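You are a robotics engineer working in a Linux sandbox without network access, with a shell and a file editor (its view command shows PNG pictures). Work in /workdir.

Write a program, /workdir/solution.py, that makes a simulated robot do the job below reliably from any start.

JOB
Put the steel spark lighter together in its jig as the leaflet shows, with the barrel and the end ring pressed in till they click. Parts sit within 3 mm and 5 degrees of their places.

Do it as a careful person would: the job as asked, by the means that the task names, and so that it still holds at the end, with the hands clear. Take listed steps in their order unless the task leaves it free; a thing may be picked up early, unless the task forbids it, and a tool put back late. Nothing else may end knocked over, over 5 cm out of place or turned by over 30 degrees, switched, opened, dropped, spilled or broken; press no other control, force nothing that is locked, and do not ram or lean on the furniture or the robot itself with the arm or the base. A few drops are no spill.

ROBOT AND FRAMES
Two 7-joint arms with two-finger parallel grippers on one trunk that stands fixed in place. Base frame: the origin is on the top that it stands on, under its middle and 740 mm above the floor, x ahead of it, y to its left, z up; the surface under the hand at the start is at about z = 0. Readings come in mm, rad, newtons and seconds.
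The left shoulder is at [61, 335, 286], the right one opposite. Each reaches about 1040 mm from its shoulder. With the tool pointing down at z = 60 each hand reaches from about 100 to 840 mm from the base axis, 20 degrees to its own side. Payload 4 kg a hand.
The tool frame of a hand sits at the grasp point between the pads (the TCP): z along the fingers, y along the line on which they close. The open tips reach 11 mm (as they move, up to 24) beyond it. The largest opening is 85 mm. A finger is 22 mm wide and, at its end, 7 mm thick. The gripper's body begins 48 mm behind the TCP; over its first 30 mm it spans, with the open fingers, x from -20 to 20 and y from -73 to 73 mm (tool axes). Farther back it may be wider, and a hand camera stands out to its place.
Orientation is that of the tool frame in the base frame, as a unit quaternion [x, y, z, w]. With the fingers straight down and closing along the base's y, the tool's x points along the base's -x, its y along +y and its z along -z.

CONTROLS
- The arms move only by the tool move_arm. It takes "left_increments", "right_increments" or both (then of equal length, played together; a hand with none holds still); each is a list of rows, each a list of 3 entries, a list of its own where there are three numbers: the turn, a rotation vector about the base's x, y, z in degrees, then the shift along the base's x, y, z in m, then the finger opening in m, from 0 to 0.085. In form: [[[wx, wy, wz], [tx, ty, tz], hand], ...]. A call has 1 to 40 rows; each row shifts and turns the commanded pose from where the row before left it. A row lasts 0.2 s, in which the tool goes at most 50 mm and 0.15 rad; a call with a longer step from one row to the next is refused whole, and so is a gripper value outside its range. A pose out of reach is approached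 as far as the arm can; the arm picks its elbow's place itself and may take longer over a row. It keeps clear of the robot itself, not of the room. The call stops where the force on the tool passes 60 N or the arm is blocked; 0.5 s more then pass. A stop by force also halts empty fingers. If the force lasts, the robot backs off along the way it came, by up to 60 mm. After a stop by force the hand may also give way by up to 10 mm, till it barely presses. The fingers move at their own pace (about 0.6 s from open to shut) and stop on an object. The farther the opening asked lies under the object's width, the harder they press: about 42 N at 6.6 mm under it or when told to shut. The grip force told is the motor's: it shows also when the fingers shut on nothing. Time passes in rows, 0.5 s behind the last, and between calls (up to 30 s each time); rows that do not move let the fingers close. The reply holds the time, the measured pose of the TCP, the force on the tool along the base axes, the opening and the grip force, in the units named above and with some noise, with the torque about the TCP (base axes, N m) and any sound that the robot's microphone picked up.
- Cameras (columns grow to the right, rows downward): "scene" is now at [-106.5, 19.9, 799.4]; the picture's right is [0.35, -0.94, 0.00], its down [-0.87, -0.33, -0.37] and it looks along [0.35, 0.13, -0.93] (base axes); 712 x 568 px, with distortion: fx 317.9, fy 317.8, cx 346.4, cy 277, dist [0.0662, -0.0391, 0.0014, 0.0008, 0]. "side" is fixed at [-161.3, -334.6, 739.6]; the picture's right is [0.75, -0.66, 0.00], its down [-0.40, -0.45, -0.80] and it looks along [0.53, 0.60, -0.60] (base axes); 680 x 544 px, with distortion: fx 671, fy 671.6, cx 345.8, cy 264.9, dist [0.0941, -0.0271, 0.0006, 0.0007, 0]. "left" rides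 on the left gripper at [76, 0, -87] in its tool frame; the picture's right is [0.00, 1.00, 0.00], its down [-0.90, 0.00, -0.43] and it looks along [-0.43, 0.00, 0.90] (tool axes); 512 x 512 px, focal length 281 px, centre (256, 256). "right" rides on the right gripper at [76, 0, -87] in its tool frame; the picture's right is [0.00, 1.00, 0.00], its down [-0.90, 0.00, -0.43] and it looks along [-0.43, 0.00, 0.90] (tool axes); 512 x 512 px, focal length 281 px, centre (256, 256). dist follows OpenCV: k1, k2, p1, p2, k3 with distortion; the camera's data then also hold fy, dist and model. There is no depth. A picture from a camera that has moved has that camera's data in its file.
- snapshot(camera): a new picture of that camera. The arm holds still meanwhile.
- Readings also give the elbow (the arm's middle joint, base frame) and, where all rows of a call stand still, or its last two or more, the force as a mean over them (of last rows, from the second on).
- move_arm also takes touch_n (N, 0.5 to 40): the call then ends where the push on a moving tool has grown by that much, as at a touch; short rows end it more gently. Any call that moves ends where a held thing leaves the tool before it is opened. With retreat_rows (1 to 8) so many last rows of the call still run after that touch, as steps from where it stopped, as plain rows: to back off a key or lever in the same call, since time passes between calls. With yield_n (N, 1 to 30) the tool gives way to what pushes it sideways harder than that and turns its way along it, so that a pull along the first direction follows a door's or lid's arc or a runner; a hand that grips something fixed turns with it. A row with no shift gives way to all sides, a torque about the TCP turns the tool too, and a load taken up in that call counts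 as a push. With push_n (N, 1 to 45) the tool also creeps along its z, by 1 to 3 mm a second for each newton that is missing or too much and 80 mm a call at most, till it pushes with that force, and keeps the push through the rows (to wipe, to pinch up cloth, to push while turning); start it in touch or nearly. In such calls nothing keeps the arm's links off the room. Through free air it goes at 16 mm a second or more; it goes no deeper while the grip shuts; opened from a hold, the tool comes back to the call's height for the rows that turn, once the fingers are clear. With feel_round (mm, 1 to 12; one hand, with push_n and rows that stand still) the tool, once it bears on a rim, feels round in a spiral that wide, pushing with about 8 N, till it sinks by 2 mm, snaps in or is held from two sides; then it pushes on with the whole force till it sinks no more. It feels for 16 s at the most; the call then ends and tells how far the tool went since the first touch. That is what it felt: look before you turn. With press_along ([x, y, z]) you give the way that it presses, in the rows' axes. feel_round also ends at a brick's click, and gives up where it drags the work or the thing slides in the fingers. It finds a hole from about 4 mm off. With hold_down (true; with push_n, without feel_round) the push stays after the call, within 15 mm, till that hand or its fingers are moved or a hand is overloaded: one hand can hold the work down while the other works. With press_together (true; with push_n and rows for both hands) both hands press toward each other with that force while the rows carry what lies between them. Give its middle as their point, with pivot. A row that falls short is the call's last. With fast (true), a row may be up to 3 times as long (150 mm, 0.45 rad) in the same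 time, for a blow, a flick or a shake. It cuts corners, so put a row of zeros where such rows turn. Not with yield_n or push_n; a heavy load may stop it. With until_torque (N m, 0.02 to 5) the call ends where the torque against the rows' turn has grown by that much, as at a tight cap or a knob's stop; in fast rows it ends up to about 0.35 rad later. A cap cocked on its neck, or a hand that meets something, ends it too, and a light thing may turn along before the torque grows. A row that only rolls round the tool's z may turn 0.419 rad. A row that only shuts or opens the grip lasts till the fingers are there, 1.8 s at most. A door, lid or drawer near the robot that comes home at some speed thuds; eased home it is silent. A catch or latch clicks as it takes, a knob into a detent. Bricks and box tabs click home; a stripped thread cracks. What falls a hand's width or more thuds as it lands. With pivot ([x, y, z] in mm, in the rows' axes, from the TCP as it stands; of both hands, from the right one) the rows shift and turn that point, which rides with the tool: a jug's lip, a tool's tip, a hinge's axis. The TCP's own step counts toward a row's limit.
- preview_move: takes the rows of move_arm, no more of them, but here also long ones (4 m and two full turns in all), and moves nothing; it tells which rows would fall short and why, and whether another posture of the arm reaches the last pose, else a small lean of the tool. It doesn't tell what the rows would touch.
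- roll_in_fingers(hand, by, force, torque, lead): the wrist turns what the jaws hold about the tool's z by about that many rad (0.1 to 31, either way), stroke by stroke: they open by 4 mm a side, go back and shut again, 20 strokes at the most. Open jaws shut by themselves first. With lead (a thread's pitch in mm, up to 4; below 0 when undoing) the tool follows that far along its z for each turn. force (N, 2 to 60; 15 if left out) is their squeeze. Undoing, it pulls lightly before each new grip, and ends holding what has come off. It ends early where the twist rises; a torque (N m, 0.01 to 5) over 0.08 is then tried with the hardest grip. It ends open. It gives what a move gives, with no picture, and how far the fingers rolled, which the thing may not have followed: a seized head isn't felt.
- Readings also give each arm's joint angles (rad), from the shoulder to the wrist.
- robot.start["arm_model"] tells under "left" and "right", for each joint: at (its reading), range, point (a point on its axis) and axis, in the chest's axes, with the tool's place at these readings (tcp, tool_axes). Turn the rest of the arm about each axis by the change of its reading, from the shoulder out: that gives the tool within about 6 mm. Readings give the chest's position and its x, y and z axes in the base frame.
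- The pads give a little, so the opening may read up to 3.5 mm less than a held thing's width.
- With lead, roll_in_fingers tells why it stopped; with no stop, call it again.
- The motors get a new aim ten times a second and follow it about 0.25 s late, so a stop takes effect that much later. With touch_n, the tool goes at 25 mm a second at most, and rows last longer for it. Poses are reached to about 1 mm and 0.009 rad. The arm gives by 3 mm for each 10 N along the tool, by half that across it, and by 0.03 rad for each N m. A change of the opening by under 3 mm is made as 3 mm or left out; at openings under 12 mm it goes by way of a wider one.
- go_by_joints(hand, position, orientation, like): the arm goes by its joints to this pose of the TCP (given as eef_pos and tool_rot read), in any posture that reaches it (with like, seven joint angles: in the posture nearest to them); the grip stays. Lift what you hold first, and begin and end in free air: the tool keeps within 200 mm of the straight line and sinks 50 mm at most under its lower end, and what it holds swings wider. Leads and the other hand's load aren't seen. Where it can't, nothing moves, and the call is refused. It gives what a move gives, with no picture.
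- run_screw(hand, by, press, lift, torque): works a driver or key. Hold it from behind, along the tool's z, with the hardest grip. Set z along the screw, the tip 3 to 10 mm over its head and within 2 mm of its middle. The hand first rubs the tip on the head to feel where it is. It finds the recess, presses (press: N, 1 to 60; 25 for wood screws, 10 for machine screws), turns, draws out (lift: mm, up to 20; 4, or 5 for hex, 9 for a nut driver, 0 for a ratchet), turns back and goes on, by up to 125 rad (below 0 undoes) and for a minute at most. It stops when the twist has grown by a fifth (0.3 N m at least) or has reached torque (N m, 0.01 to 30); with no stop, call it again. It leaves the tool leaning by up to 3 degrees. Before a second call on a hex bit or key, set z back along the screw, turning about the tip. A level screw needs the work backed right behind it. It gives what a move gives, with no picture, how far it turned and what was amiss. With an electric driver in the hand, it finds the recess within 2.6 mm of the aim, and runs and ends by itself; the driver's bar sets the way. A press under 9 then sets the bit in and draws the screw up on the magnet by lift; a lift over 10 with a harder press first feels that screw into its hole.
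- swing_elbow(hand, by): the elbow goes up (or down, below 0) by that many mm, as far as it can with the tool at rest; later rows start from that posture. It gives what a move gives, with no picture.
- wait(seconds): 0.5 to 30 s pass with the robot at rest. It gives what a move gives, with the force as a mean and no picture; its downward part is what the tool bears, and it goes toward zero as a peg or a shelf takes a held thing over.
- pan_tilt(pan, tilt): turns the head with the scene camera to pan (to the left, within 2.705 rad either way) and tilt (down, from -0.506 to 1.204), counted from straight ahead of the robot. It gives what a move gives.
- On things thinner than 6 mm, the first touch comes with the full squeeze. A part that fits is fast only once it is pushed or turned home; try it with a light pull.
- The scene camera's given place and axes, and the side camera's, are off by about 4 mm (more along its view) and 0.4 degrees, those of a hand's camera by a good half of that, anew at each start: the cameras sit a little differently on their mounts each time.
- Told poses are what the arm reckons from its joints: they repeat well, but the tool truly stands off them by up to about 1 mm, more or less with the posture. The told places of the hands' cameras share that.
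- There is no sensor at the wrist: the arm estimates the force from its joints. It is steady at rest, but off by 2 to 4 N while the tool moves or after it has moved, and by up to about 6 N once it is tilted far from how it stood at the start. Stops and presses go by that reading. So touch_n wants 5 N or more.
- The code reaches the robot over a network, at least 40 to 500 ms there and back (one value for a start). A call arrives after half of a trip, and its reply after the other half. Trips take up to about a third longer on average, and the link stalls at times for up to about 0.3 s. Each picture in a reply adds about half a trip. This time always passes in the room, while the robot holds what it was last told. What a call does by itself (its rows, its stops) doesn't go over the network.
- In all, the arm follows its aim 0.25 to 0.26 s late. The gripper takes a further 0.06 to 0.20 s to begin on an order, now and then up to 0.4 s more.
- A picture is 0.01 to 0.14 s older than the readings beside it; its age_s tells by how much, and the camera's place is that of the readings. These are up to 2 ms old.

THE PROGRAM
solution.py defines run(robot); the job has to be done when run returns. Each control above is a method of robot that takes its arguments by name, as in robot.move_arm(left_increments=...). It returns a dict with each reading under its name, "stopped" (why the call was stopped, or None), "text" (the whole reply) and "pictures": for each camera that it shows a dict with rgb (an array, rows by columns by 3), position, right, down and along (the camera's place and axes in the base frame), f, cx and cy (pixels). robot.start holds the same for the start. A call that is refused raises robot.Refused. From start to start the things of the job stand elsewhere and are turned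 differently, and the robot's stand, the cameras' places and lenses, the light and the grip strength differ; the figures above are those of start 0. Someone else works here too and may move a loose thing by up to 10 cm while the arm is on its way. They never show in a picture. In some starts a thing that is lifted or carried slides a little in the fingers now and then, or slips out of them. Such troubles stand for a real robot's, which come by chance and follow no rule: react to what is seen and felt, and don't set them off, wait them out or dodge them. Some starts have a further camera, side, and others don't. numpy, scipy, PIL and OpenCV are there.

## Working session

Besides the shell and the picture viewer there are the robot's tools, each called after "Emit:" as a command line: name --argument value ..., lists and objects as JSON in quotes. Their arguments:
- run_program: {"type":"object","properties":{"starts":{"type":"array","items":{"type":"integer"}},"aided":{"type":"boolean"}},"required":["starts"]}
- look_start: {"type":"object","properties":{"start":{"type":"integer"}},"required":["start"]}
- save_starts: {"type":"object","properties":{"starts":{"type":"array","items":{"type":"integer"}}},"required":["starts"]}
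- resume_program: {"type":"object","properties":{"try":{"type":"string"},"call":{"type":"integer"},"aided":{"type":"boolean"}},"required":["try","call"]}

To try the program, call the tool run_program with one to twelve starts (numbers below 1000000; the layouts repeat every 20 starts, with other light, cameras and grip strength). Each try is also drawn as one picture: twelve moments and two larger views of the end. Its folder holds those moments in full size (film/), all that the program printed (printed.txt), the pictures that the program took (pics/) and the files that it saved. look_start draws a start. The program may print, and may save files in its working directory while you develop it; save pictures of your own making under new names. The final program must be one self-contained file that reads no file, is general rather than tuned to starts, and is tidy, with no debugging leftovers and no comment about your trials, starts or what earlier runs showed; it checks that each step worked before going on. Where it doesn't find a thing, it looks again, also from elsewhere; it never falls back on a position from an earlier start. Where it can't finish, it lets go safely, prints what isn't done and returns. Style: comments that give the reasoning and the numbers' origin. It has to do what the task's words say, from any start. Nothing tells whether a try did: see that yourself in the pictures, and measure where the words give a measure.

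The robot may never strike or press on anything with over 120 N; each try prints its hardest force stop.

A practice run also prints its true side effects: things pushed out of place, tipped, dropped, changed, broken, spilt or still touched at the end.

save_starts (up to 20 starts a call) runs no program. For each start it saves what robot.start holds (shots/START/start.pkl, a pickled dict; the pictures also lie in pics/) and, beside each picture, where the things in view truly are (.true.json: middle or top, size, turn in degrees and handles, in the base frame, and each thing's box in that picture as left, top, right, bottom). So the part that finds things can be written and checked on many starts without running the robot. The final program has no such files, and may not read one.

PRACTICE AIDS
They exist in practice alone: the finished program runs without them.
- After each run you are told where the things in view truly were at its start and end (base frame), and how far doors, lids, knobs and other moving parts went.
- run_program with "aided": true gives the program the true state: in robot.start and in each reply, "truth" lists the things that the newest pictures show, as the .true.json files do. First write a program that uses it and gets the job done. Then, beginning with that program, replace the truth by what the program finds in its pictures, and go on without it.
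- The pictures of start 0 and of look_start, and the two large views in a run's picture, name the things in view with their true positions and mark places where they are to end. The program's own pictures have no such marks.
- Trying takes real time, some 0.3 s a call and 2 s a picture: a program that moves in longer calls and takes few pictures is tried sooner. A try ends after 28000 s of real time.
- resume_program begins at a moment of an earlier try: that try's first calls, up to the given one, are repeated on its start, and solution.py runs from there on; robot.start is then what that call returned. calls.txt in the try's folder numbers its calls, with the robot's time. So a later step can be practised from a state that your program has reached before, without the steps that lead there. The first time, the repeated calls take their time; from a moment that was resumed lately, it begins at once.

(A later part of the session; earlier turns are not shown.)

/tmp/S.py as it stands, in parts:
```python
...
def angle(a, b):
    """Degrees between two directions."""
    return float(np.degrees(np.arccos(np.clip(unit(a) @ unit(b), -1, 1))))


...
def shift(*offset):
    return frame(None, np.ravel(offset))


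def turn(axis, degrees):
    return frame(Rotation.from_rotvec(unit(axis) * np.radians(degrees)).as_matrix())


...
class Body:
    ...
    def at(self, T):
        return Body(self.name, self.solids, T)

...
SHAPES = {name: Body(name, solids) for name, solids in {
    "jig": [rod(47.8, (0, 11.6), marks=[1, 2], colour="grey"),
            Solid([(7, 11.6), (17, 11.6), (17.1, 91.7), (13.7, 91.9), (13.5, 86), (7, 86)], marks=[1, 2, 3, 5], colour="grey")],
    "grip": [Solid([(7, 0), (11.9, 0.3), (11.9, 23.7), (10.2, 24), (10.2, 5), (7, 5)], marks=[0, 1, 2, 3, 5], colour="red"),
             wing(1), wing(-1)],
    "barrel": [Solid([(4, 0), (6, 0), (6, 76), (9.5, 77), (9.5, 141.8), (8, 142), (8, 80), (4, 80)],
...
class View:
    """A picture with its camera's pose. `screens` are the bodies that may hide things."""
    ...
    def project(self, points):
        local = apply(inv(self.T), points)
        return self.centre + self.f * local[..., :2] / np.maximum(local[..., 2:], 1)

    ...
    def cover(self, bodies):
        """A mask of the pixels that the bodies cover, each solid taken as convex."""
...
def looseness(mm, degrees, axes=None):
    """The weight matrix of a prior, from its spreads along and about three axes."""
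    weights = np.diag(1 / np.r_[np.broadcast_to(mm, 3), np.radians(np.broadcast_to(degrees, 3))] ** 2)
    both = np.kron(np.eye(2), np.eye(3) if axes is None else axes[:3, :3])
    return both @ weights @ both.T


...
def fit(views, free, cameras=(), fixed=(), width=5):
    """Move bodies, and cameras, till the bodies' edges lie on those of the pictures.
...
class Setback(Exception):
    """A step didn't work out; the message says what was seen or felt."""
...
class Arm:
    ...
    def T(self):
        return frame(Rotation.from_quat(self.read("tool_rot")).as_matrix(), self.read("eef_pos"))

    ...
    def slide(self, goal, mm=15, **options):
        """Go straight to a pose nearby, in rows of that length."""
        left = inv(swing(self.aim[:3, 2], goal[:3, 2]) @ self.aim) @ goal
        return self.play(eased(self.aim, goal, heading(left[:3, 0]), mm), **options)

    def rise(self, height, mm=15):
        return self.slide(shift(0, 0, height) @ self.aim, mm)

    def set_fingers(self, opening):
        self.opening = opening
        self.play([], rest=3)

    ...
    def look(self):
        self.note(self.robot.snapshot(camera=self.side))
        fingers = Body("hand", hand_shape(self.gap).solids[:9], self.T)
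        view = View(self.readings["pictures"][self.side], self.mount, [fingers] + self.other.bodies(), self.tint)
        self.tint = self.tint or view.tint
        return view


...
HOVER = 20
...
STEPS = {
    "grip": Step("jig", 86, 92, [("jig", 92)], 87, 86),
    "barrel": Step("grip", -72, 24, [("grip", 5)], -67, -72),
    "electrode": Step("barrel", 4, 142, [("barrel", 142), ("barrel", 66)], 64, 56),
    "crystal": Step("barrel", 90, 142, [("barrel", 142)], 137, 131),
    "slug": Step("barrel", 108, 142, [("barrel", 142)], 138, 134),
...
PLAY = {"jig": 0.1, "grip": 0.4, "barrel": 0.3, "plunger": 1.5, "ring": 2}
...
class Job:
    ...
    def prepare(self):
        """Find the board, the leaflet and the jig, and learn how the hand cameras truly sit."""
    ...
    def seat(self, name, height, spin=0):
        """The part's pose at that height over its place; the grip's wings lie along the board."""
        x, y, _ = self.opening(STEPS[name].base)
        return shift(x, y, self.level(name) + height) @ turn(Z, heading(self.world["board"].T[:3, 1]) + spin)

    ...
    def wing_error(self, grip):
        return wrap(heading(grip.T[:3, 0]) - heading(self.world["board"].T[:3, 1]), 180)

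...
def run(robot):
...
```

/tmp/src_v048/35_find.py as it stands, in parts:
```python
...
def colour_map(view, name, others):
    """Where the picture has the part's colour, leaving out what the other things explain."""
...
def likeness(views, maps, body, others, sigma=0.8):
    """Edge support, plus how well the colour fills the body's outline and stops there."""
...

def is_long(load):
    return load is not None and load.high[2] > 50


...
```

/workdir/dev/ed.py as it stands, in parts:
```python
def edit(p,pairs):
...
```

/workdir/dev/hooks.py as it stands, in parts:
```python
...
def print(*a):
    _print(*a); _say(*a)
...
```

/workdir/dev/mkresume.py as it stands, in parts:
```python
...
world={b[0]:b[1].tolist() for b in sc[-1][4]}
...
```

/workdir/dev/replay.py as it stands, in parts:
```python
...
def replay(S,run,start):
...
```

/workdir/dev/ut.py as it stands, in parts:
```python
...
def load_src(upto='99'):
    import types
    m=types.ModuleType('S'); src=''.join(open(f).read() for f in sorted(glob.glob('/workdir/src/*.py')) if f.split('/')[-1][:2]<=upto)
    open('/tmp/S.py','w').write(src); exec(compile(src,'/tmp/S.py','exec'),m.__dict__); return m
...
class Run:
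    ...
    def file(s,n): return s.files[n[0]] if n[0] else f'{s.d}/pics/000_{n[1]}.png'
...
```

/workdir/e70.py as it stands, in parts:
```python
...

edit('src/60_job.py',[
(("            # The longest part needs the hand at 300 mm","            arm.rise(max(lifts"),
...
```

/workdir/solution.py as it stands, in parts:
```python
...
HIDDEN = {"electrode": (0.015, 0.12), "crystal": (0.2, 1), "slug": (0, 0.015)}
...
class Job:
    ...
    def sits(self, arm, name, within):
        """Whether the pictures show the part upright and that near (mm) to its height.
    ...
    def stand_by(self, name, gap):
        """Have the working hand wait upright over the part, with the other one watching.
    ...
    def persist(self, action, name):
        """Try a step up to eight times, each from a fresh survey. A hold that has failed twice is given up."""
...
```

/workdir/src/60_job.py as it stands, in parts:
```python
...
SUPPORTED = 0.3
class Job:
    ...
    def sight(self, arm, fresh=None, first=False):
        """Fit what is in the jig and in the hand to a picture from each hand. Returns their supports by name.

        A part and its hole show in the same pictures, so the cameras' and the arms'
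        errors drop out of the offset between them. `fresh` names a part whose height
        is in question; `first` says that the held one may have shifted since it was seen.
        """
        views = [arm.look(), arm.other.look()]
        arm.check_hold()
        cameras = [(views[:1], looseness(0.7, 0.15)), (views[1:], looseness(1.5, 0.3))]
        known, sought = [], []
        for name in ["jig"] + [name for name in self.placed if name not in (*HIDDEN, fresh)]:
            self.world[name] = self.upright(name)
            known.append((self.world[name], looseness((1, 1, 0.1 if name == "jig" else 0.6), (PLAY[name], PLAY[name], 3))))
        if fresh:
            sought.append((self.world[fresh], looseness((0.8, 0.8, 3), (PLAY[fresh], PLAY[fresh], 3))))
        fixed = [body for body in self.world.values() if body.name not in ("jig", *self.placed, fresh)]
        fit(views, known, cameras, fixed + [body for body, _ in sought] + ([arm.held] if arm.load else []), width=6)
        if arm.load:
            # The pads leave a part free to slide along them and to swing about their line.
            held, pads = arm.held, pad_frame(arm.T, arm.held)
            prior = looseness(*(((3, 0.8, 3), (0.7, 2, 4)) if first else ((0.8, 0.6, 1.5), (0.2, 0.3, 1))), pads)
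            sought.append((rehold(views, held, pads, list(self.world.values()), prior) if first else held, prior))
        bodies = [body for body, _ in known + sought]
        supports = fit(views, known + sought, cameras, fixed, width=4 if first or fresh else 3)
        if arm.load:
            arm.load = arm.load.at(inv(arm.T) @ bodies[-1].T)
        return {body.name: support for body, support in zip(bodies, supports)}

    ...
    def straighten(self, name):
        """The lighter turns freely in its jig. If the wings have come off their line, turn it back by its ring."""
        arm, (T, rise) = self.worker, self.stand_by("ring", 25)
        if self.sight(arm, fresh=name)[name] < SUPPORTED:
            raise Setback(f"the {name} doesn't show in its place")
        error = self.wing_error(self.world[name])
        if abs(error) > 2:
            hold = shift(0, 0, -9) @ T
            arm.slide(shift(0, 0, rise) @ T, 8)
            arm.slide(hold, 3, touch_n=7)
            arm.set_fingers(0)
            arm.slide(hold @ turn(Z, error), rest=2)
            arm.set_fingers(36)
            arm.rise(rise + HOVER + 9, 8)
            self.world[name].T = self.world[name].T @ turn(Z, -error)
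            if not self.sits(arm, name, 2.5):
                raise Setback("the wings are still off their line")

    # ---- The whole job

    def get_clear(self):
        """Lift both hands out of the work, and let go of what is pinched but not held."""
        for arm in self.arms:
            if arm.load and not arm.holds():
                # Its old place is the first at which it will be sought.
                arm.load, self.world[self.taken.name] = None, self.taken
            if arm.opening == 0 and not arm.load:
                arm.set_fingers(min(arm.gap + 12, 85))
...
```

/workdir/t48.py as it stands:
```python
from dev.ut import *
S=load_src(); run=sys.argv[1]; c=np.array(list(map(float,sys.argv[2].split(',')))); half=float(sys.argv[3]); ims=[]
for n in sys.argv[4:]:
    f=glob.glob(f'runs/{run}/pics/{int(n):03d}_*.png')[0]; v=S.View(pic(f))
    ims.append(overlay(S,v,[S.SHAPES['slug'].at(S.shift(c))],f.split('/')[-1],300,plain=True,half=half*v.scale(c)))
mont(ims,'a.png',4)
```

```bash
cd /workdir && export OMP_NUM_THREADS=1 && cat > t53.py <<'EOF'
from dev.ut import *
S=load_src(); run=sys.argv[1]; x,y=map(float,sys.argv[2].split(','))
fs=[f for f in sorted(glob.glob(f'runs/{run}/pics/*.png'),key=lambda f:int(f.split('/')[-1].split('_')[0])) if '/000_' not in f]
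tint={}
for f in fs:
    side=f.split('_')[-1][:-4]
    if side not in('left','right'): continue
    v=S.View(pic(f),tint=tint.get(side)); tint.setdefault(side,v.tint)
    c=np.array([x,y,112]); p=v.project(c)
    if not (30<p[0]<480 and 30<p[1]<480): continue
    sc=[]
    for a in range(0,180,2):
        g=S.SHAPES['grip'].at(S.shift(x,y,97)@S.turn(S.Z,a)); m=v.cover([g]); sc.append((v.colours['red']*m).sum()-0.5*m.sum())
    m=v.cover([S.SHAPES['grip'].at(S.shift(x,y,97)@S.turn(S.Z,2*np.argmax(sc)))])
    print(f.split('/')[-1],2*np.argmax(sc),'fill %.2f'%cv2.mean(v.colours['red'],m)[0],'dist %.0f'%np.linalg.norm(v.eye-c),'elev %.0f'%(90-S.angle(v.eye-c,S.Z)))
EOF
python3 t53.py 057_start310 365,-80 | awk '$4>0.35' | paste - - 
```

```text
089_right.png 96 fill 0.70 dist 152 elev 61	092_right.png 92 fill 0.82 dist 142 elev 58
093_left.png 68 fill 0.42 dist 287 elev 13	099_right.png 90 fill 0.94 dist 168 elev 64
100_left.png 92 fill 0.69 dist 287 elev 13	105_right.png 86 fill 0.76 dist 269 elev 45
108_right.png 64 fill 0.58 dist 282 elev 42	110_right.png 94 fill 0.50 dist 252 elev 43
122_left.png 100 fill 0.68 dist 358 elev 62	124_right.png 106 fill 0.64 dist 359 elev 62
128_right.png 86 fill 0.74 dist 269 elev 45	130_right.png 66 fill 0.59 dist 283 elev 42
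132_right.png 96 fill 0.77 dist 234 elev 47	142_right.png 80 fill 0.55 dist 275 elev 74
143_left.png 90 fill 0.76 dist 214 elev 17	146_right.png 76 fill 0.67 dist 243 elev 72
148_left.png 70 fill 0.73 dist 213 elev 17	159_right.png 76 fill 0.54 dist 211 elev 69
160_left.png 90 fill 0.60 dist 213 elev 17	168_right.png 80 fill 0.52 dist 209 elev 69
169_left.png 90 fill 0.60 dist 213 elev 17	188_left.png 74 fill 0.49 dist 276 elev 74
189_right.png 70 fill 0.57 dist 270 elev 27	191_left.png 74 fill 0.44 dist 267 elev 74
192_right.png 72 fill 0.57 dist 270 elev 27	198_left.png 74 fill 0.54 dist 194 elev 67
199_right.png 68 fill 0.57 dist 270 elev 27	202_left.png 74 fill 0.60 dist 184 elev 66
203_right.png 68 fill 0.57 dist 270 elev 27	212_left.png 78 fill 0.37 dist 190 elev 90
216_left.png 68 fill 0.41 dist 81 elev 68	227_left.png 78 fill 0.56 dist 202 elev 63
228_right.png 70 fill 0.55 dist 309 elev 25	231_left.png 78 fill 0.56 dist 192 elev 62
232_right.png 68 fill 0.55 dist 309 elev 25	235_left.png 76 fill 0.57 dist 180 elev 59
236_right.png 68 fill 0.55 dist 309 elev 25	269_right.png 76 fill 0.50 dist 207 elev 69
270_left.png 76 fill 0.56 dist 268 elev 26	272_right.png 76 fill 0.50 dist 196 elev 69
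273_left.png 76 fill 0.55 dist 268 elev 26	276_right.png 78 fill 0.49 dist 185 elev 67
277_left.png 76 fill 0.55 dist 268 elev 26	286_right.png 76 fill 0.37 dist 190 elev 89
314_left.png 68 fill 0.38 dist 358 elev 62	316_right.png 82 fill 0.46 dist 359 elev 62
335_left.png 78 fill 0.58 dist 229 elev 29	337_right.png 62 fill 0.70 dist 128 elev 21
338_left.png 78 fill 0.57 dist 229 elev 29	345_right.png 110 fill 0.61 dist 119 elev 9
346_left.png 78 fill 0.58 dist 229 elev 29	350_left.png 78 fill 0.58 dist 229 elev 29
358_right.png 80 fill 0.54 dist 242 elev 72	359_left.png 78 fill 0.56 dist 299 elev 41
366_right.png 82 fill 0.55 dist 243 elev 72	367_left.png 76 fill 0.55 dist 299 elev 41
386_left.png 80 fill 0.54 dist 200 elev 54	387_right.png 66 fill 0.58 dist 231 elev 28
390_left.png 80 fill 0.53 dist 184 elev 49	391_right.png 66 fill 0.58 dist 231 elev 28
395_left.png 80 fill 0.51 dist 164 elev 44	396_right.png 66 fill 0.57 dist 231 elev 28
405_left.png 78 fill 0.49 dist 184 elev 50	406_right.png 66 fill 0.57 dist 231 elev 28
412_left.png 76 fill 0.44 dist 239 elev 71	413_right.png 70 fill 0.56 dist 272 elev 27
421_left.png 78 fill 0.42 dist 239 elev 71	422_right.png 70 fill 0.56 dist 272 elev 27
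423_left.png 78 fill 0.45 dist 238 elev 71	424_right.png 70 fill 0.56 dist 272 elev 27
431_left.png 72 fill 0.43 dist 240 elev 72	432_right.png 64 fill 0.57 dist 272 elev 27
433_left.png 72 fill 0.43 dist 240 elev 71	434_right.png 64 fill 0.57 dist 272 elev 27
435_left.png 72 fill 0.43 dist 240 elev 71	436_right.png 64 fill 0.57 dist 272 elev 27
437_left.png 72 fill 0.42 dist 240 elev 71	438_right.png 64 fill 0.57 dist 272 elev 27
439_left.png 72 fill 0.43 dist 240 elev 71	440_right.png 64 fill 0.57 dist 272 elev 27
```

```bash
cd /workdir && export OMP_NUM_THREADS=1 && cat > e73.py <<'EOF'
from dev.ed import edit
edit('src/35_find.py',[
('''def is_long(load):''','''def best_turn(views, grip, world):
    """The grip's pose at the turn at which its wings show best. Its hub looks alike at all turns, and would hold a fit back."""
    others = [b for b in world.values() if b.name != grip.name]
    maps = [colour_map(view, grip.name, others) for view in views]
    poses = [grip.T @ turn(Z, degrees) for degrees in range(0, 180, 4)]
    return max(poses, key=lambda T: likeness(views, maps, grip.at(T), others, 1.5))


def is_long(load):'''),
])
EOF
PYTHONPATH=. python3 e73.py; cat > t54.py <<'EOF'
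from dev.replay import *
import time
S=load_src()
def go(run):
    start=int(run.split('start')[1]); J,files=replay(S,run,start); J.prepare(); allf=list(files)
    for n in S.STEPS: J.world[n]=S.SHAPES[n].at(J.seat(n,S.STEPS[n].seat))
    J.placed=list(S.STEPS); out=[]
    for k in (10,14):
        files[:]=allf[-k:]
        views=[J.arms[0].look(),J.arms[1].look()]
        known=[(J.world[n],S.looseness((1,1,.1 if n=='jig' else .6),(S.PLAY[n],S.PLAY[n],3))) for n in ('jig','barrel','plunger','ring')]
        g=S.SHAPES['grip'].at(J.seat('grip',86)); J.world['grip']=g
        cams=[(views[:1],S.looseness(.7,.15)),(views[1:],S.looseness(1.5,.3))]
        S.fit(views,known,cams,[g],width=6); t=time.time()
        others=[b for b in J.world.values() if b.name!='grip']; maps=[S.colour_map(v,'grip',others) for v in views]
        A=np.arange(-90,90,4); sc=np.array([S.likeness(views,maps,g.at(g.T@S.turn(S.Z,a)),others,1.5) for a in A]); t=time.time()-t
        a=A[sc.argmax()]; g.T=g.T@S.turn(S.Z,a)
        sup=S.fit(views,known+[(g,S.looseness((.8,.8,3),(.4,.4,3)))],cams,[],width=4)[-1]
        out.append(f'{views[0].file[-13:-4]} scan {a:3d} best {sc.max():.2f} far {sc[abs(A-a)>10].max():.2f} fit {J.wing_error(g):5.1f} sup {sup:.2f} t{t:.1f}')
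    print(run,' | '.join(out),flush=True)
for r in sys.argv[1:]: go(r)
EOF
python3 t54.py 057_start310 057_start311 056_start326 056_start309 $(ls runs | grep -E '^0(4[6-9]|5[0-4])_start3' | grep -v -E '303|306')
```

```text
057_start310 /431_left scan -22 best 1.21 far 0.84 fit -20.7 sup 0.56 t1.1 | /421_left scan -14 best 1.16 far 0.87 fit -16.2 sup 0.55 t1.1
057_start311 345_right scan   2 best 1.19 far 0.82 fit   0.2 sup 0.58 t1.1 | 334_right scan  -2 best 1.23 far 0.90 fit   0.1 sup 0.60 t1.2
056_start326 /362_left scan   2 best 1.12 far 0.81 fit   1.2 sup 0.47 t1.2 | /351_left scan   2 best 1.14 far 0.83 fit   1.2 sup 0.50 t1.2
056_start309 /374_left scan   2 best 1.27 far 0.86 fit   1.4 sup 0.58 t1.2 | /363_left scan   2 best 1.24 far 0.85 fit   1.4 sup 0.60 t1.1
049_start300 348_right scan  -2 best 1.15 far 0.84 fit  -0.4 sup 0.53 t1.0 | 337_right scan  -2 best 1.14 far 0.82 fit  -0.4 sup 0.54 t1.1
049_start301 /393_left scan  -2 best 1.17 far 0.80 fit  -1.0 sup 0.53 t1.1 | /382_left scan  -2 best 1.14 far 0.80 fit  -0.8 sup 0.54 t1.1
050_start302 /405_left scan   2 best 1.11 far 0.80 fit   0.7 sup 0.47 t1.2 | /395_left scan  -2 best 1.08 far 0.77 fit  -0.0 sup 0.49 t1.0
051_start321 /372_left scan  -2 best 1.13 far 0.82 fit  -0.1 sup 0.53 t1.1 | /361_left scan  -2 best 1.16 far 0.85 fit  -0.1 sup 0.56 t1.1
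051_start323 437_right scan  -2 best 1.22 far 0.85 fit  -1.1 sup 0.57 t1.0 | 426_right scan  -2 best 1.17 far 0.85 fit  -0.9 sup 0.56 t1.1
052_start304 /367_left scan   2 best 1.16 far 0.80 fit   1.2 sup 0.52 t1.2 | /357_left scan   2 best 1.14 far 0.80 fit   1.4 sup 0.52 t1.1
052_start343 379_right scan  -2 best 1.16 far 0.85 fit  -0.6 sup 0.52 t1.0 | 368_right scan  -2 best 1.13 far 0.82 fit  -1.0 sup 0.53 t1.1
053_start305 353_right scan   2 best 1.13 far 0.80 fit   0.2 sup 0.53 t1.1 | 343_right scan  -2 best 1.13 far 0.83 fit  -0.6 sup 0.56 t1.1
054_start307 393_right scan   2 best 1.20 far 0.82 fit   0.9 sup 0.58 t1.1 | 383_right scan   2 best 1.22 far 0.83 fit   0.6 sup 0.59 t1.2
054_start308 /344_left scan  -2 best 1.17 far 0.80 fit  -0.8 sup 0.51 t1.2 | /333_left scan  -2 best 1.12 far 0.77 fit  -0.1 sup 0.54 t1.2
```

```bash
cd /workdir && export OMP_NUM_THREADS=1 && cat > e74.py <<'EOF'
from dev.ed import edit
edit('src/60_job.py',[
('''        if arm.load:
            # The pads leave a part free to slide along them''','''        if fresh == "grip" or first and "grip" in self.placed:
            # The grip turns freely in the jig, so a knock may have turned it by any amount.
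            self.world["grip"].T = best_turn(views, self.world["grip"], self.world)
        if arm.load:
            # The pads leave a part free to slide along them'''),
(('''        if self.sight(arm, fresh=name)[name] < SUPPORTED:
            raise Setback(f"the {name} doesn't show in its place")
        error''','''
    # ---- The whole job'''),'''        hold = shift(0, 0, -9) @ T
        for _ in range(9):
            if self.sight(arm, fresh=name)[name] < SUPPORTED:
                raise Setback(f"the {name} doesn't show in its place")
            error = self.wing_error(self.world[name])
            if abs(error) < 2:
                return
            arm.slide(shift(0, 0, rise) @ T, 8)
            arm.slide(hold, 3, touch_n=7)
            arm.set_fingers(0)
            # In a stroke of 15 degrees the hand swings out by 25 mm, the room that the watching one leaves it.
            arm.slide(hold @ turn(Z, np.clip(error, -15, 15)), rest=2)
            arm.set_fingers(36)
            arm.rise(rise + HOVER + 9, 8)
        raise Setback("the wings are still off their line")
'''),
])
EOF
PYTHONPATH=. python3 e74.py; awk 'length>130' src/*.py; sed -n '/def straighten/,/The whole job/p' src/60_job.py; cat dev/mkresume.py; cat dev/hooks.py | head -60; ls dev
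```

```text
    def straighten(self, name):
        """The lighter turns freely in its jig. If the wings have come off their line, turn it back by its ring."""
        arm, (T, rise) = self.worker, self.stand_by("ring", 25)
        hold = shift(0, 0, -9) @ T
        for _ in range(9):
            if self.sight(arm, fresh=name)[name] < SUPPORTED:
                raise Setback(f"the {name} doesn't show in its place")
            error = self.wing_error(self.world[name])
            if abs(error) < 2:
                return
            arm.slide(shift(0, 0, rise) @ T, 8)
            arm.slide(hold, 3, touch_n=7)
            arm.set_fingers(0)
            # In a stroke of 15 degrees the hand swings out by 25 mm, the room that the watching one leaves it.
            arm.slide(hold @ turn(Z, np.clip(error, -15, 15)), rest=2)
            arm.set_fingers(36)
            arm.rise(rise + HOVER + 9, 8)
        raise Setback("the wings are still off their line")

    # ---- The whole job
"""mkresume.py RUN CALL placed,... -> /tmp/resume.py (dev hook that restores the job's state)"""
import sys,pickle,numpy as np
run,n,placed=sys.argv[1],int(sys.argv[2]),sys.argv[3].split(',')
L=pickle.load(open(f'runs/{run}/log.pkl','rb'))
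sc=[e for e in L if e[0]=='scene' and e[2]<=n]
world={b[0]:b[1].tolist() for b in sc[-1][4]}
mounts={}
for e in sc:
    if e[1]=='survey':
        for v in e[3]: mounts[v['n'][1]]=(np.linalg.inv(v['told'])@v['T']).tolist()
open('/tmp/resume.py','w').write(f'''
def _prep(job):
    for k,T in {world!r}.items(): job.world[k]=SHAPES[k].at(np.array(T))
    for a in job.arms: a.mount=np.array({mounts!r}[a.side])
    job.placed={[p for p in placed if p]!r}
Job.prepare=_prep
_persist=Job.persist
Job.persist=lambda j,action,name: None if name in {placed!r} and action.__name__!='straighten' else _persist(j,action,name)
''')
print(list(world),list(mounts))
VERB = 1
VIEWS = []
def _wrap(cls, name, after):
    f = getattr(cls, name)
    def g(self, *a, **k):
        n = len(VIEWS); r = f(self, *a, **k); after(self, r, VIEWS[n:], *a, **k); return r
    setattr(cls, name, g)
def _say(*a):
    with open('trace.txt', 'a') as f: _print('#%d t%.0f' % (R.n, R.clock), *a, file=f)
_print = print
def print(*a):
    _print(*a); _say(*a)
def _log(job, tag, views):
    LOG.append(('scene', tag, R.n, [_v(v) for v in views], [_b(b) for b in job.world.values()], [_b(a.load.at(a.T @ a.load.T)) for a in job.arms if a.load], dict(R.truth)))
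def _err(b):
    o = R.truth.get(b.name)
    return '' if not o else 'e%s/%d' % ((b.middle - o['centre']).round(1), o['tilt'])
def _keep(s, r, v):
    VIEWS.append(r)
    if len(VIEWS) > 14: o = VIEWS[-15]; o.rgb = o.slopes = o.colours = o.level = None
_wrap(Arm, 'look', _keep)
def _sight(job, r, views, arm, fresh=None, first=0):
    _log(job, 'sight', views)
    n = arm.load.name if arm.load else fresh or job.placed[-1]
    b = arm.load.at(arm.T @ arm.load.T) if arm.load else job.world.get(n)
    if b is None: return _say('sight', r)
    ref = job.world['jig' if n == 'grip' else 'grip' if n == 'barrel' else 'barrel']
    at = ref.top if n != 'barrel' else ref.foot
    p = apply(b.T, (0, 0, 76 if n == 'electrode' else 0))
    if VERB > 1 or not arm.load: _say(' sight', n, 'h %.1f' % job.height(b), 'off', (p - at)[:2], 'tilt %.1f' % b.tilt, 'wing %.1f' % job.wing_error(b if n == 'grip' else job.world['grip']), 'sup', np.array(list(r.values())), _err(b))
_wrap(Job, 'sight', _sight)
_wrap(Job, 'inspect', lambda j, r, v, n: _say('inspect', n, 'NOT FOUND') if not r else (_log(j, 'inspect ' + n, v[-2:]), _say('inspect', n, r.side, j.world[n].middle.round(0), 'tilt %.0f' % j.world[n].tilt, _err(j.world[n]))))
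_wrap(Job, 'survey', lambda j, r, v, *a: (_log(j, 'survey', v), _say('survey', len(v), 'missing', [n for n in j.loose() if n not in j.world])))
_wrap(Job, 'pick', lambda j, r, v, g: (_log(j, 'pick', v), _say(' pick', g.arm.side, 'cost %.1f lean %.0f pitch %.0f gap %.1f' % (g.cost, angle(g.T[:3, 2], -Z), angle(g.load.axis, -Z), g.arm.read('finger_gap')))))
_wrap(Job, 'pass_gate', lambda j, r, v, arm, *a: _say(' gate', a, r, 'h %.1f' % j.height(arm.held), 'F', arm.read('force'), 'looks', len(v) // 2))
_wrap(Job, 'press_home', lambda j, r, v, n: _say(' press', n, j.readings['sounds']))
_wrap(Job, 'shows_in_barrel', lambda j, r, v, a, n: (_log(j, 'installed ' + n, v[-1:]), _say(' bore', n, r, '%.3f' % cv2.mean(v[-1].colours['yellow'], v[-1].cover([Body('b', [rod(7, (-1, 0))], shift(j.world['barrel'].top))]))[0])))
_wrap(Job, 'set_down', lambda j, r, v, a, w: _say(' set down', a.side, [x.__name__ for x in w], 'F', a.read('force')))
_wrap(Job, 'straighten', lambda j, r, v, n: _say(' straighten looks', len(v) // 2, 'wing %.1f' % j.wing_error(j.world['grip'])))
base.py
collect.py
ed.py
fault.py
hooks.py
kin.py
mkresume.py
rec.py
replay.py
scene.py
sol_v036.py
sol_v048.py
sol_v051.py
sol_v060.py
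twist.py
ut.py
```

```bash
cd /workdir && export OMP_NUM_THREADS=1 && cat dev/twist.py; cat > t55.py <<'EOF'
from dev.replay import *
S=load_src(); J,files=replay(S,'057_start310',310); J.prepare()
for n in S.STEPS:
    if n not in(): J.world[n]=S.SHAPES[n].at(J.seat(n,S.STEPS[n].seat))
W={k:b.T.tolist() for k,b in J.world.items() if k not in S.HIDDEN}; M={a.side:a.mount.tolist() for a in J.arms}
open('/tmp/resume.py','w').write(f'''
def _work(job):
    for k,T in {W!r}.items(): job.world[k]=SHAPES[k].at(np.array(T))
    for a in job.arms: a.mount=np.array({M!r}[a.side]); a.opening=a.gap
    job.placed=list(STEPS)
    f=Job.wing_error
    def g(j,b): e=f(j,b); print('wing %.1f'%e); return e
    Job.wing_error=g
    job.persist(job.straighten,'grip'); print('-- now twist')
    arm,(T,rise)=job.worker,job.stand_by('ring',25); hold=shift(0,0,-9)@T
    for _ in range(4):
        arm.slide(shift(0,0,rise)@T,8); arm.slide(hold,3,touch_n=7); arm.set_fingers(0); arm.slide(hold@turn(Z,-19),rest=2); arm.set_fingers(36); arm.rise(rise+HOVER+9,8)
    job.persist(job.straighten,'grip')
    print([n for n in STEPS if n not in HIDDEN and not job.sits(job.worker,n,3)])
Job.work=_work
''')
EOF
python3 t55.py && cat src/*.py /tmp/resume.py > solution.py && python3 -m py_compile solution.py
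```

```text
_we = Job.wing_error
Job.wing_error = lambda j, g: _we(j, g) - (0 if 'ring' in j.placed else 7)
```

Emit:
resume_program --try "057_start310" --call 390

```text
start 310: the program ran to its end; ended at 991 s after 108 calls; force stops 0; side effects: none; picture: runs/058_start310/film.png
truly, at the start (base frame, mm): finger grip middle [330.0, 115.0, 23.0], turned -5.0 degrees; long electrode middle [418.0, 78.0, 54.0], turned -90.0 degrees; piezo crystal middle [302.0, -4.0, 20.0], turned -138.0 degrees; striker slug middle [495.0, -299.0, 7.0], turned -22.0 degrees; push plunger middle [502.0, -215.0, 13.0], turned -70.0 degrees; steel barrel middle [417.0, 18.0, 82.0], turned -90.0 degrees; end ring middle [226.0, -210.0, 12.0], turned 153.0 degrees; spark lighter leaflet middle [619.0, -96.0, 133.0], turned -90.0 degrees; upright jig middle [365.0, -80.0, 57.0], turned -90.0 degrees; spark lighter board middle [355.0, -80.0, 28.0], turned -90.0 degrees
truly, at the end (base frame, mm): finger grip middle [365.0, -80.0, 109.0], turned 90.0 degrees; long electrode middle [365.0, -80.0, 72.0], turned -41.0 degrees; piezo crystal middle [365.0, -81.0, 124.0], turned -103.0 degrees; striker slug middle [365.0, -81.0, 140.0], turned -112.0 degrees; push plunger middle [365.0, -80.0, 173.0], turned -130.0 degrees; steel barrel middle [365.0, -80.0, 96.0], turned -60.0 degrees; end ring middle [365.0, -80.0, 165.0], turned -109.0 degrees
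wing -21.1
wing -6.2
wing 0.3
-- now twist
wing 76.1
wing 61.5
wing 46.8
wing 31.9
wing 16.5
wing 2.3
wing 0.0
wing 0.3
[]
The lighter is put together, and the barrel and the ring have clicked.
```

```bash
cd /workdir && export OMP_NUM_THREADS=1 && cat src/*.py > solution.py && cat > t56.py <<'EOF'
from dev.replay import *
S=load_src(); J,files=replay(S,'057_start310',310); J.prepare(); allf=list(files)
for f in allf:
    n=int(f.split('/')[-1].split('_')[0])
    if not 98<n<150: continue
    files[:]=[f]; v=J.arms[0].look(); g=S.SHAPES['grip'].at(J.seat('grip',86))
    g.T=S.best_turn([v],g,J.world); s=S.fit([v],[(g,S.looseness((1,1,1),(.4,.4,3)))],[],[J.world['jig']],width=4)[0]
    print(f[-13:],'wing %.1f sup %.2f'%(J.wing_error(g),s),'tcp',[a.T[:3,3].round(0) for a in J.arms if a.side in f])
EOF
python3 t56.py; sed -n 75,135p runs/057_start310/calls.txt | paste - - - ; python3 t48.py 057_start310 365,-80,112 55 99 100 105 108 110 122 124 128 130 132 142 143
```

```text
099_right.png wing -0.1 sup 0.57 tcp [array([364., -81., 176.])]
/100_left.png wing -1.3 sup 0.55 tcp [array([408.,  79., 169.])]
105_right.png wing -0.4 sup 0.73 tcp [array([455.,  -9., 214.])]
108_right.png wing -1.0 sup 0.62 tcp [array([397.,  60., 214.])]
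110_right.png wing 0.2 sup 0.43 tcp [array([415.,  17., 198.])]
/122_left.png wing 0.0 sup 0.00 tcp [array([363.,  69., 342.])]
124_right.png wing 3.6 sup 0.60 tcp [array([ 362., -231.,  343.])]
128_right.png wing 4.0 sup 0.72 tcp [array([454.,  -8., 215.])]
130_right.png wing 4.0 sup 0.64 tcp [array([397.,  60., 215.])]
132_right.png wing 3.8 sup 0.75 tcp [array([415.,  17., 196.])]
142_right.png wing -16.4 sup 0.57 tcp [array([364., -80., 290.])]
/143_left.png wing -16.5 sup 0.61 tcp [array([388.,   5., 168.])]
146_right.png wing -16.5 sup 0.55 tcp [array([363., -80., 257.])]
/148_left.png wing -15.9 sup 0.54 tcp [array([388.,   5., 168.])]
75 158.1 s move_arm	76 160.4 s move_arm	77 160.5 s snapshot
78 160.6 s snapshot	79 164.3 s move_arm	80 166.8 s move_arm
81 170.5 s move_arm	82 170.6 s snapshot	83 173.0 s move_arm
84 173.0 s snapshot	85 176.9 s move_arm	86 177.0 s snapshot
87 178.9 s move_arm	88 181.6 s move_arm	89 183.2 s move_arm
90 184.8 s move_arm	91 186.2 s move_arm	92 186.9 s move_arm
93 190.1 s move_arm	94 194.4 s move_arm	95 198.2 s move_arm
96 198.3 s snapshot	97 202.0 s move_arm	98 202.1 s snapshot
99 209.8 s move_arm	100 212.8 s move_arm	101 212.9 s snapshot
102 215.1 s move_arm	103 215.1 s snapshot	104 219.3 s move_arm
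105 219.4 s snapshot	106 221.0 s move_arm	107 223.8 s move_arm
108 225.4 s move_arm	109 228.5 s move_arm	110 231.6 s move_arm
111 234.6 s move_arm	112 237.4 s move_arm	113 237.5 s snapshot
114 237.6 s snapshot	115 244.7 s move_arm	116 246.9 s move_arm
117 247.0 s snapshot	118 247.1 s snapshot	119 249.6 s move_arm
120 251.2 s move_arm	121 252.8 s move_arm	122 254.3 s move_arm
123 256.5 s move_arm	124 262.3 s move_arm	125 264.5 s move_arm
126 265.8 s move_arm	127 268.4 s move_arm	128 268.4 s snapshot
129 268.6 s snapshot	130 271.8 s move_arm	131 273.3 s move_arm
132 275.9 s move_arm	133 278.8 s move_arm	134 281.0 s move_arm
135 282.7 s move_arm		
```

View /workdir/a.png

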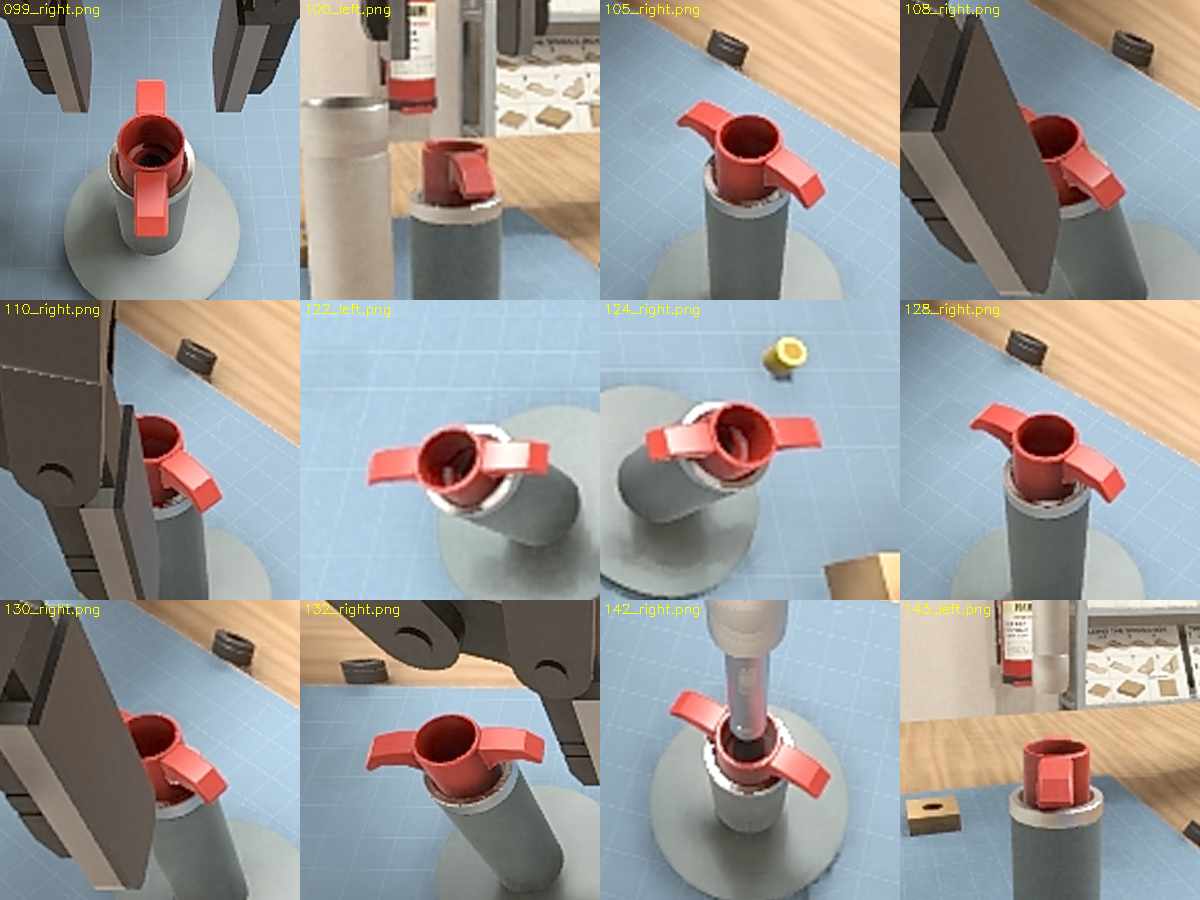

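```bash
cd /workdir && cat > solution.py <<'EOF'
def run(robot):
    s = robot.start
    print({k: s[k] for k in s if 'eef_pos' in k or 'finger_gap' in k or 'tool_rot' in k or k.endswith('_force')}, s['text'][-300:])
EOF
```

```text
(no output)
```

Emit:
resume_program --try "057_start310" --call 109

```text
start 310: the program ran to its end; ended at 229 s after 0 calls; force stops 0; side effects: sg barrel is still touched; picture: runs/059_start310/film.png
truly, at the start (base frame, mm): finger grip middle [330.0, 115.0, 23.0], turned -5.0 degrees; long electrode middle [418.0, 78.0, 54.0], turned -90.0 degrees; piezo crystal middle [302.0, -4.0, 20.0], turned -138.0 degrees; striker slug middle [495.0, -299.0, 7.0], turned -22.0 degrees; push plunger middle [502.0, -215.0, 13.0], turned -70.0 degrees; steel barrel middle [417.0, 18.0, 82.0], turned -90.0 degrees; end ring middle [226.0, -210.0, 12.0], turned 153.0 degrees; spark lighter leaflet middle [619.0, -96.0, 133.0], turned -90.0 degrees; upright jig middle [365.0, -80.0, 57.0], turned -90.0 degrees; spark lighter board middle [355.0, -80.0, 28.0], turned -90.0 degrees
truly, at the end (base frame, mm): finger grip middle [365.0, -80.0, 109.0], turned 74.0 degrees; long electrode middle [418.0, 78.0, 54.0], turned -90.0 degrees; piezo crystal middle [302.0, -4.0, 20.0], turned -138.0 degrees; striker slug middle [495.0, -299.0, 7.0], turned -22.0 degrees; push plunger middle [502.0, -215.0, 13.0], turned -70.0 degrees; steel barrel middle [417.0, 18.0, 142.0], turned -90.0 degrees; end ring middle [226.0, -210.0, 12.0], turned 153.0 degrees; upright jig middle [365.0, -80.0, 57.0], turned -90.0 degrees; spark lighter board middle [355.0, -80.0, 28.0], turned -90.0 degrees; spark lighter leaflet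 middle [619.0, -96.0, 133.0], turned -90.0 degrees
{'left_eef_pos': [339.9, 530.1, 310.0], 'left_tool_rot': [1.0, 0.001, 0.0, 0.0], 'left_force': [-0.6, 0.3, 1.0], 'left_finger_gap': 85.2, 'left_finger_force': 0.1, 'right_eef_pos': [415.9, 17.8, 219.6], 'right_tool_rot': [1.0, 0.011, -0.002, -0.001], 'right_force': [0.7, 0.6, -0.1], 'right_finger_gap': 18.9, 'right_finger_force': 42.5} ght_joint angles: [0.744, 0.518, -0.04, 1.452, 0.017, 1.171, -0.764]
right_elbow: [216.9, -193.2, 651.0]
right joints allow a turn about the tool's z of: [3.142, -4.712]
chest position: [0.2, -0.0, 285.8]
chest axes: [[1.0, 0.0, 0.0], [0.0, 1.0, 0.0], [0.0, 0.0, 1.0]]
head pan, tilt: [-0.091, 1.201]
```

Emit:
resume_program --try "057_start310" --call 110

```text
start 310: the program ran to its end; ended at 232 s after 0 calls; force stops 0; side effects: sg barrel is still touched; picture: runs/060_start310/film.png
truly, at the start (base frame, mm): finger grip middle [330.0, 115.0, 23.0], turned -5.0 degrees; long electrode middle [418.0, 78.0, 54.0], turned -90.0 degrees; piezo crystal middle [302.0, -4.0, 20.0], turned -138.0 degrees; striker slug middle [495.0, -299.0, 7.0], turned -22.0 degrees; push plunger middle [502.0, -215.0, 13.0], turned -70.0 degrees; steel barrel middle [417.0, 18.0, 82.0], turned -90.0 degrees; end ring middle [226.0, -210.0, 12.0], turned 153.0 degrees; spark lighter leaflet middle [619.0, -96.0, 133.0], turned -90.0 degrees; upright jig middle [365.0, -80.0, 57.0], turned -90.0 degrees; spark lighter board middle [355.0, -80.0, 28.0], turned -90.0 degrees
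truly, at the end (base frame, mm): finger grip middle [365.0, -80.0, 109.0], turned 74.0 degrees; long electrode middle [418.0, 78.0, 54.0], turned -90.0 degrees; piezo crystal middle [302.0, -4.0, 20.0], turned -138.0 degrees; striker slug middle [495.0, -299.0, 7.0], turned -22.0 degrees; push plunger middle [502.0, -215.0, 13.0], turned -70.0 degrees; steel barrel middle [366.0, -80.0, 212.0], turned -77.0 degrees; end ring middle [226.0, -210.0, 12.0], turned 153.0 degrees; upright jig middle [365.0, -80.0, 57.0], turned -90.0 degrees; spark lighter board middle [355.0, -80.0, 28.0], turned -90.0 degrees; spark lighter leaflet middle [619.0, -96.0, 133.0], turned -90.0 degrees
{'left_eef_pos': [339.8, 530.1, 310.0], 'left_tool_rot': [1.0, 0.001, 0.0, 0.0], 'left_force': [-0.6, 0.3, 0.9], 'left_finger_gap': 85.2, 'left_finger_force': 0.1, 'right_eef_pos': [365.3, -79.7, 289.5], 'right_tool_rot': [0.992, 0.13, 0.002, 0.001], 'right_force': [-0.2, 0.8, -0.7], 'right_finger_gap': 18.9, 'right_finger_force': 42.5} ight_joint angles: [0.621, 0.23, -0.084, 1.653, 0.026, 1.257, -0.45]
right_elbow: [140.9, -279.2, 696.0]
right joints allow a turn about the tool's z of: [2.793, -4.538]
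chest position: [0.2, -0.0, 285.8]
chest axes: [[1.0, 0.0, 0.0], [0.0, 1.0, 0.0], [0.0, 0.0, 1.0]]
head pan, tilt: [-0.091, 1.201]
```

```bash
cd /workdir && cat src/*.py > solution.py
```

```text
(no output)
```

```bash
cd /workdir && cat > solution.py <<'EOF'
def run(robot):
    s = robot.start
    print({k: s[k] for k in s if k.startswith('right') and ('eef_pos' in k or 'finger_gap' in k or 'tool_rot' in k or k.endswith('_force'))})
EOF
```

```text
(no output)
```

Emit:
resume_program --try "057_start310" --call 107

```text
start 310: the program ran to its end; ended at 224 s after 0 calls; force stops 0; side effects: none; picture: runs/061_start310/film.png
truly, at the start (base frame, mm): finger grip middle [330.0, 115.0, 23.0], turned -5.0 degrees; long electrode middle [418.0, 78.0, 54.0], turned -90.0 degrees; piezo crystal middle [302.0, -4.0, 20.0], turned -138.0 degrees; striker slug middle [495.0, -299.0, 7.0], turned -22.0 degrees; push plunger middle [502.0, -215.0, 13.0], turned -70.0 degrees; steel barrel middle [417.0, 18.0, 82.0], turned -90.0 degrees; end ring middle [226.0, -210.0, 12.0], turned 153.0 degrees; spark lighter leaflet middle [619.0, -96.0, 133.0], turned -90.0 degrees; upright jig middle [365.0, -80.0, 57.0], turned -90.0 degrees; spark lighter board middle [355.0, -80.0, 28.0], turned -90.0 degrees
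truly, at the end (base frame, mm): finger grip middle [365.0, -81.0, 109.0], turned 94.0 degrees; long electrode middle [418.0, 78.0, 54.0], turned -90.0 degrees; piezo crystal middle [302.0, -4.0, 20.0], turned -138.0 degrees; striker slug middle [495.0, -299.0, 7.0], turned -22.0 degrees; push plunger middle [502.0, -215.0, 13.0], turned -70.0 degrees; steel barrel middle [417.0, 18.0, 82.0], turned -90.0 degrees; end ring middle [226.0, -210.0, 12.0], turned 153.0 degrees; upright jig middle [365.0, -80.0, 57.0], turned -90.0 degrees; spark lighter board middle [355.0, -80.0, 28.0], turned -90.0 degrees; spark lighter leaflet middle [619.0, -96.0, 133.0], turned -90.0 degrees
{'right_eef_pos': [416.1, 17.8, 159.3], 'right_tool_rot': [1.0, 0.011, -0.002, -0.001], 'right_force': [0.2, -0.3, 0.0], 'right_finger_gap': 35.6, 'right_finger_force': 0.1}
```

Emit:
resume_program --try "057_start310" --call 108

```text
start 310: the program ran to its end; ended at 225 s after 0 calls; force stops 0; side effects: sg barrel is still touched; picture: runs/062_start310/film.png
truly, at the start (base frame, mm): finger grip middle [330.0, 115.0, 23.0], turned -5.0 degrees; long electrode middle [418.0, 78.0, 54.0], turned -90.0 degrees; piezo crystal middle [302.0, -4.0, 20.0], turned -138.0 degrees; striker slug middle [495.0, -299.0, 7.0], turned -22.0 degrees; push plunger middle [502.0, -215.0, 13.0], turned -70.0 degrees; steel barrel middle [417.0, 18.0, 82.0], turned -90.0 degrees; end ring middle [226.0, -210.0, 12.0], turned 153.0 degrees; spark lighter leaflet middle [619.0, -96.0, 133.0], turned -90.0 degrees; upright jig middle [365.0, -80.0, 57.0], turned -90.0 degrees; spark lighter board middle [355.0, -80.0, 28.0], turned -90.0 degrees
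truly, at the end (base frame, mm): finger grip middle [365.0, -80.0, 109.0], turned 74.0 degrees; long electrode middle [418.0, 78.0, 54.0], turned -90.0 degrees; piezo crystal middle [302.0, -4.0, 20.0], turned -138.0 degrees; striker slug middle [495.0, -299.0, 7.0], turned -22.0 degrees; push plunger middle [502.0, -215.0, 13.0], turned -70.0 degrees; steel barrel middle [417.0, 18.0, 82.0], turned -90.0 degrees; end ring middle [226.0, -210.0, 12.0], turned 153.0 degrees; upright jig middle [365.0, -80.0, 57.0], turned -90.0 degrees; spark lighter board middle [355.0, -80.0, 28.0], turned -90.0 degrees; spark lighter leaflet middle [619.0, -96.0, 133.0], turned -90.0 degrees
{'right_eef_pos': [416.1, 17.4, 159.6], 'right_tool_rot': [1.0, 0.011, -0.002, -0.001], 'right_force': [0.0, -0.5, 0.8], 'right_finger_gap': 18.9, 'right_finger_force': 42.6}
```

```bash
cd /workdir && cat src/*.py > solution.py
```

```text
(no output)
```

```bash
cd /workdir && cat src/*.py > solution.py && python3 -m py_compile solution.py && cp solution.py dev/sol_v062.py && awk 'length>130' solution.py; grep -c . k3.log; grep -E "FAIL|CRASH|ROLL|!" k3.log
```

```text
59
205 FAIL t383 c173 slip crystal@[439.  61.   7.]/90; !crystal: no grasp reaches the crystal. x7
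226 ok t92 c258 slip electrode@[288.  74.  18.]/90; !electrode: the right hand has no free way.; down; move slug@[ 287. -377.    7.]; move slug@[ 241. -448.    7.]; !slug: the other hand can't get a view of the jig.; move plunger@[ 299. -402.   26.]
257 ok t136 c267 slip plunger@[336.  49.  29.]/90; slip plunger@[392.  62.  29.]/90; !plunger: the right hand has no free way.; !plunger: the plunger can't be put in as it is held.; down; move ring@[199.  43.   6.]
```

Emit:
run_program --starts '[330,312]'

```text
start 330: the program ran to its end; ended at 843 s after 357 calls; force stops 0; side effects: none; picture: runs/063_start330/film.png
truly, at the start (base frame, mm): finger grip middle [330.0, 115.0, 23.0], turned -5.0 degrees; long electrode middle [418.0, 78.0, 54.0], turned -90.0 degrees; piezo crystal middle [302.0, -4.0, 20.0], turned -138.0 degrees; striker slug middle [495.0, -299.0, 7.0], turned -22.0 degrees; push plunger middle [502.0, -215.0, 13.0], turned -70.0 degrees; steel barrel middle [417.0, 18.0, 82.0], turned -90.0 degrees; end ring middle [226.0, -210.0, 12.0], turned 153.0 degrees; spark lighter leaflet middle [619.0, -96.0, 133.0], turned -90.0 degrees; upright jig middle [365.0, -80.0, 57.0], turned -90.0 degrees; spark lighter board middle [355.0, -80.0, 28.0], turned -90.0 degrees; small flame ring middle [430.0, -315.0, 760.0], turned -90.0 degrees; gas stove board middle [555.0, -80.0, 753.0], turned -90.0 degrees
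truly, at the end (base frame, mm): finger grip middle [365.0, -80.0, 109.0], turned 90.0 degrees; long electrode middle [365.0, -79.0, 72.0], turned -62.0 degrees; piezo crystal middle [365.0, -80.0, 124.0], turned -111.0 degrees; striker slug middle [365.0, -79.0, 140.0], turned -136.0 degrees; push plunger middle [365.0, -80.0, 173.0], turned -153.0 degrees; steel barrel middle [365.0, -80.0, 96.0], turned -120.0 degrees; end ring middle [365.0, -80.0, 165.0], turned -124.0 degrees
The lighter is put together, and the barrel and the ring have clicked.

start 312: the program ran to its end; ended at 816 s after 341 calls; force stops 0; side effects: none; picture: runs/063_start312/film.png
truly, at the start (base frame, mm): finger grip middle [271.0, 182.0, 23.0], turned -104.0 degrees; long electrode middle [418.0, 128.0, 54.0], turned -90.0 degrees; piezo crystal middle [265.0, 105.0, 20.0], turned -58.0 degrees; striker slug middle [365.0, -191.0, 18.0], turned -136.0 degrees; push plunger middle [495.0, -231.0, 26.0], turned 160.0 degrees; steel barrel middle [417.0, 68.0, 82.0], turned -90.0 degrees; end ring middle [315.0, -320.0, 12.0], turned 124.0 degrees; upright jig middle [365.0, -30.0, 57.0], turned -90.0 degrees; spark lighter leaflet middle [622.0, -23.0, 133.0], turned -90.0 degrees; spark lighter board middle [355.0, -30.0, 28.0], turned -90.0 degrees
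truly, at the end (base frame, mm): finger grip middle [366.0, -31.0, 109.0], turned -89.0 degrees; long electrode middle [366.0, -30.0, 72.0], turned -59.0 degrees; piezo crystal middle [365.0, -31.0, 124.0], turned -66.0 degrees; striker slug middle [365.0, -31.0, 140.0], turned -135.0 degrees; push plunger middle [366.0, -31.0, 173.0], turned -170.0 degrees; steel barrel middle [366.0, -31.0, 96.0], turned -73.0 degrees; end ring middle [366.0, -31.0, 165.0], turned 108.0 degrees
The lighter is put together, and the barrel and the ring have clicked.
```

```bash
cd /workdir && cmp solution.py <(cat src/*.py) && echo same; grep -c . k3.log; grep -E "FAIL|CRASH|ROLL|!" k3.log | tail -n +4
```

```text
same
82
```

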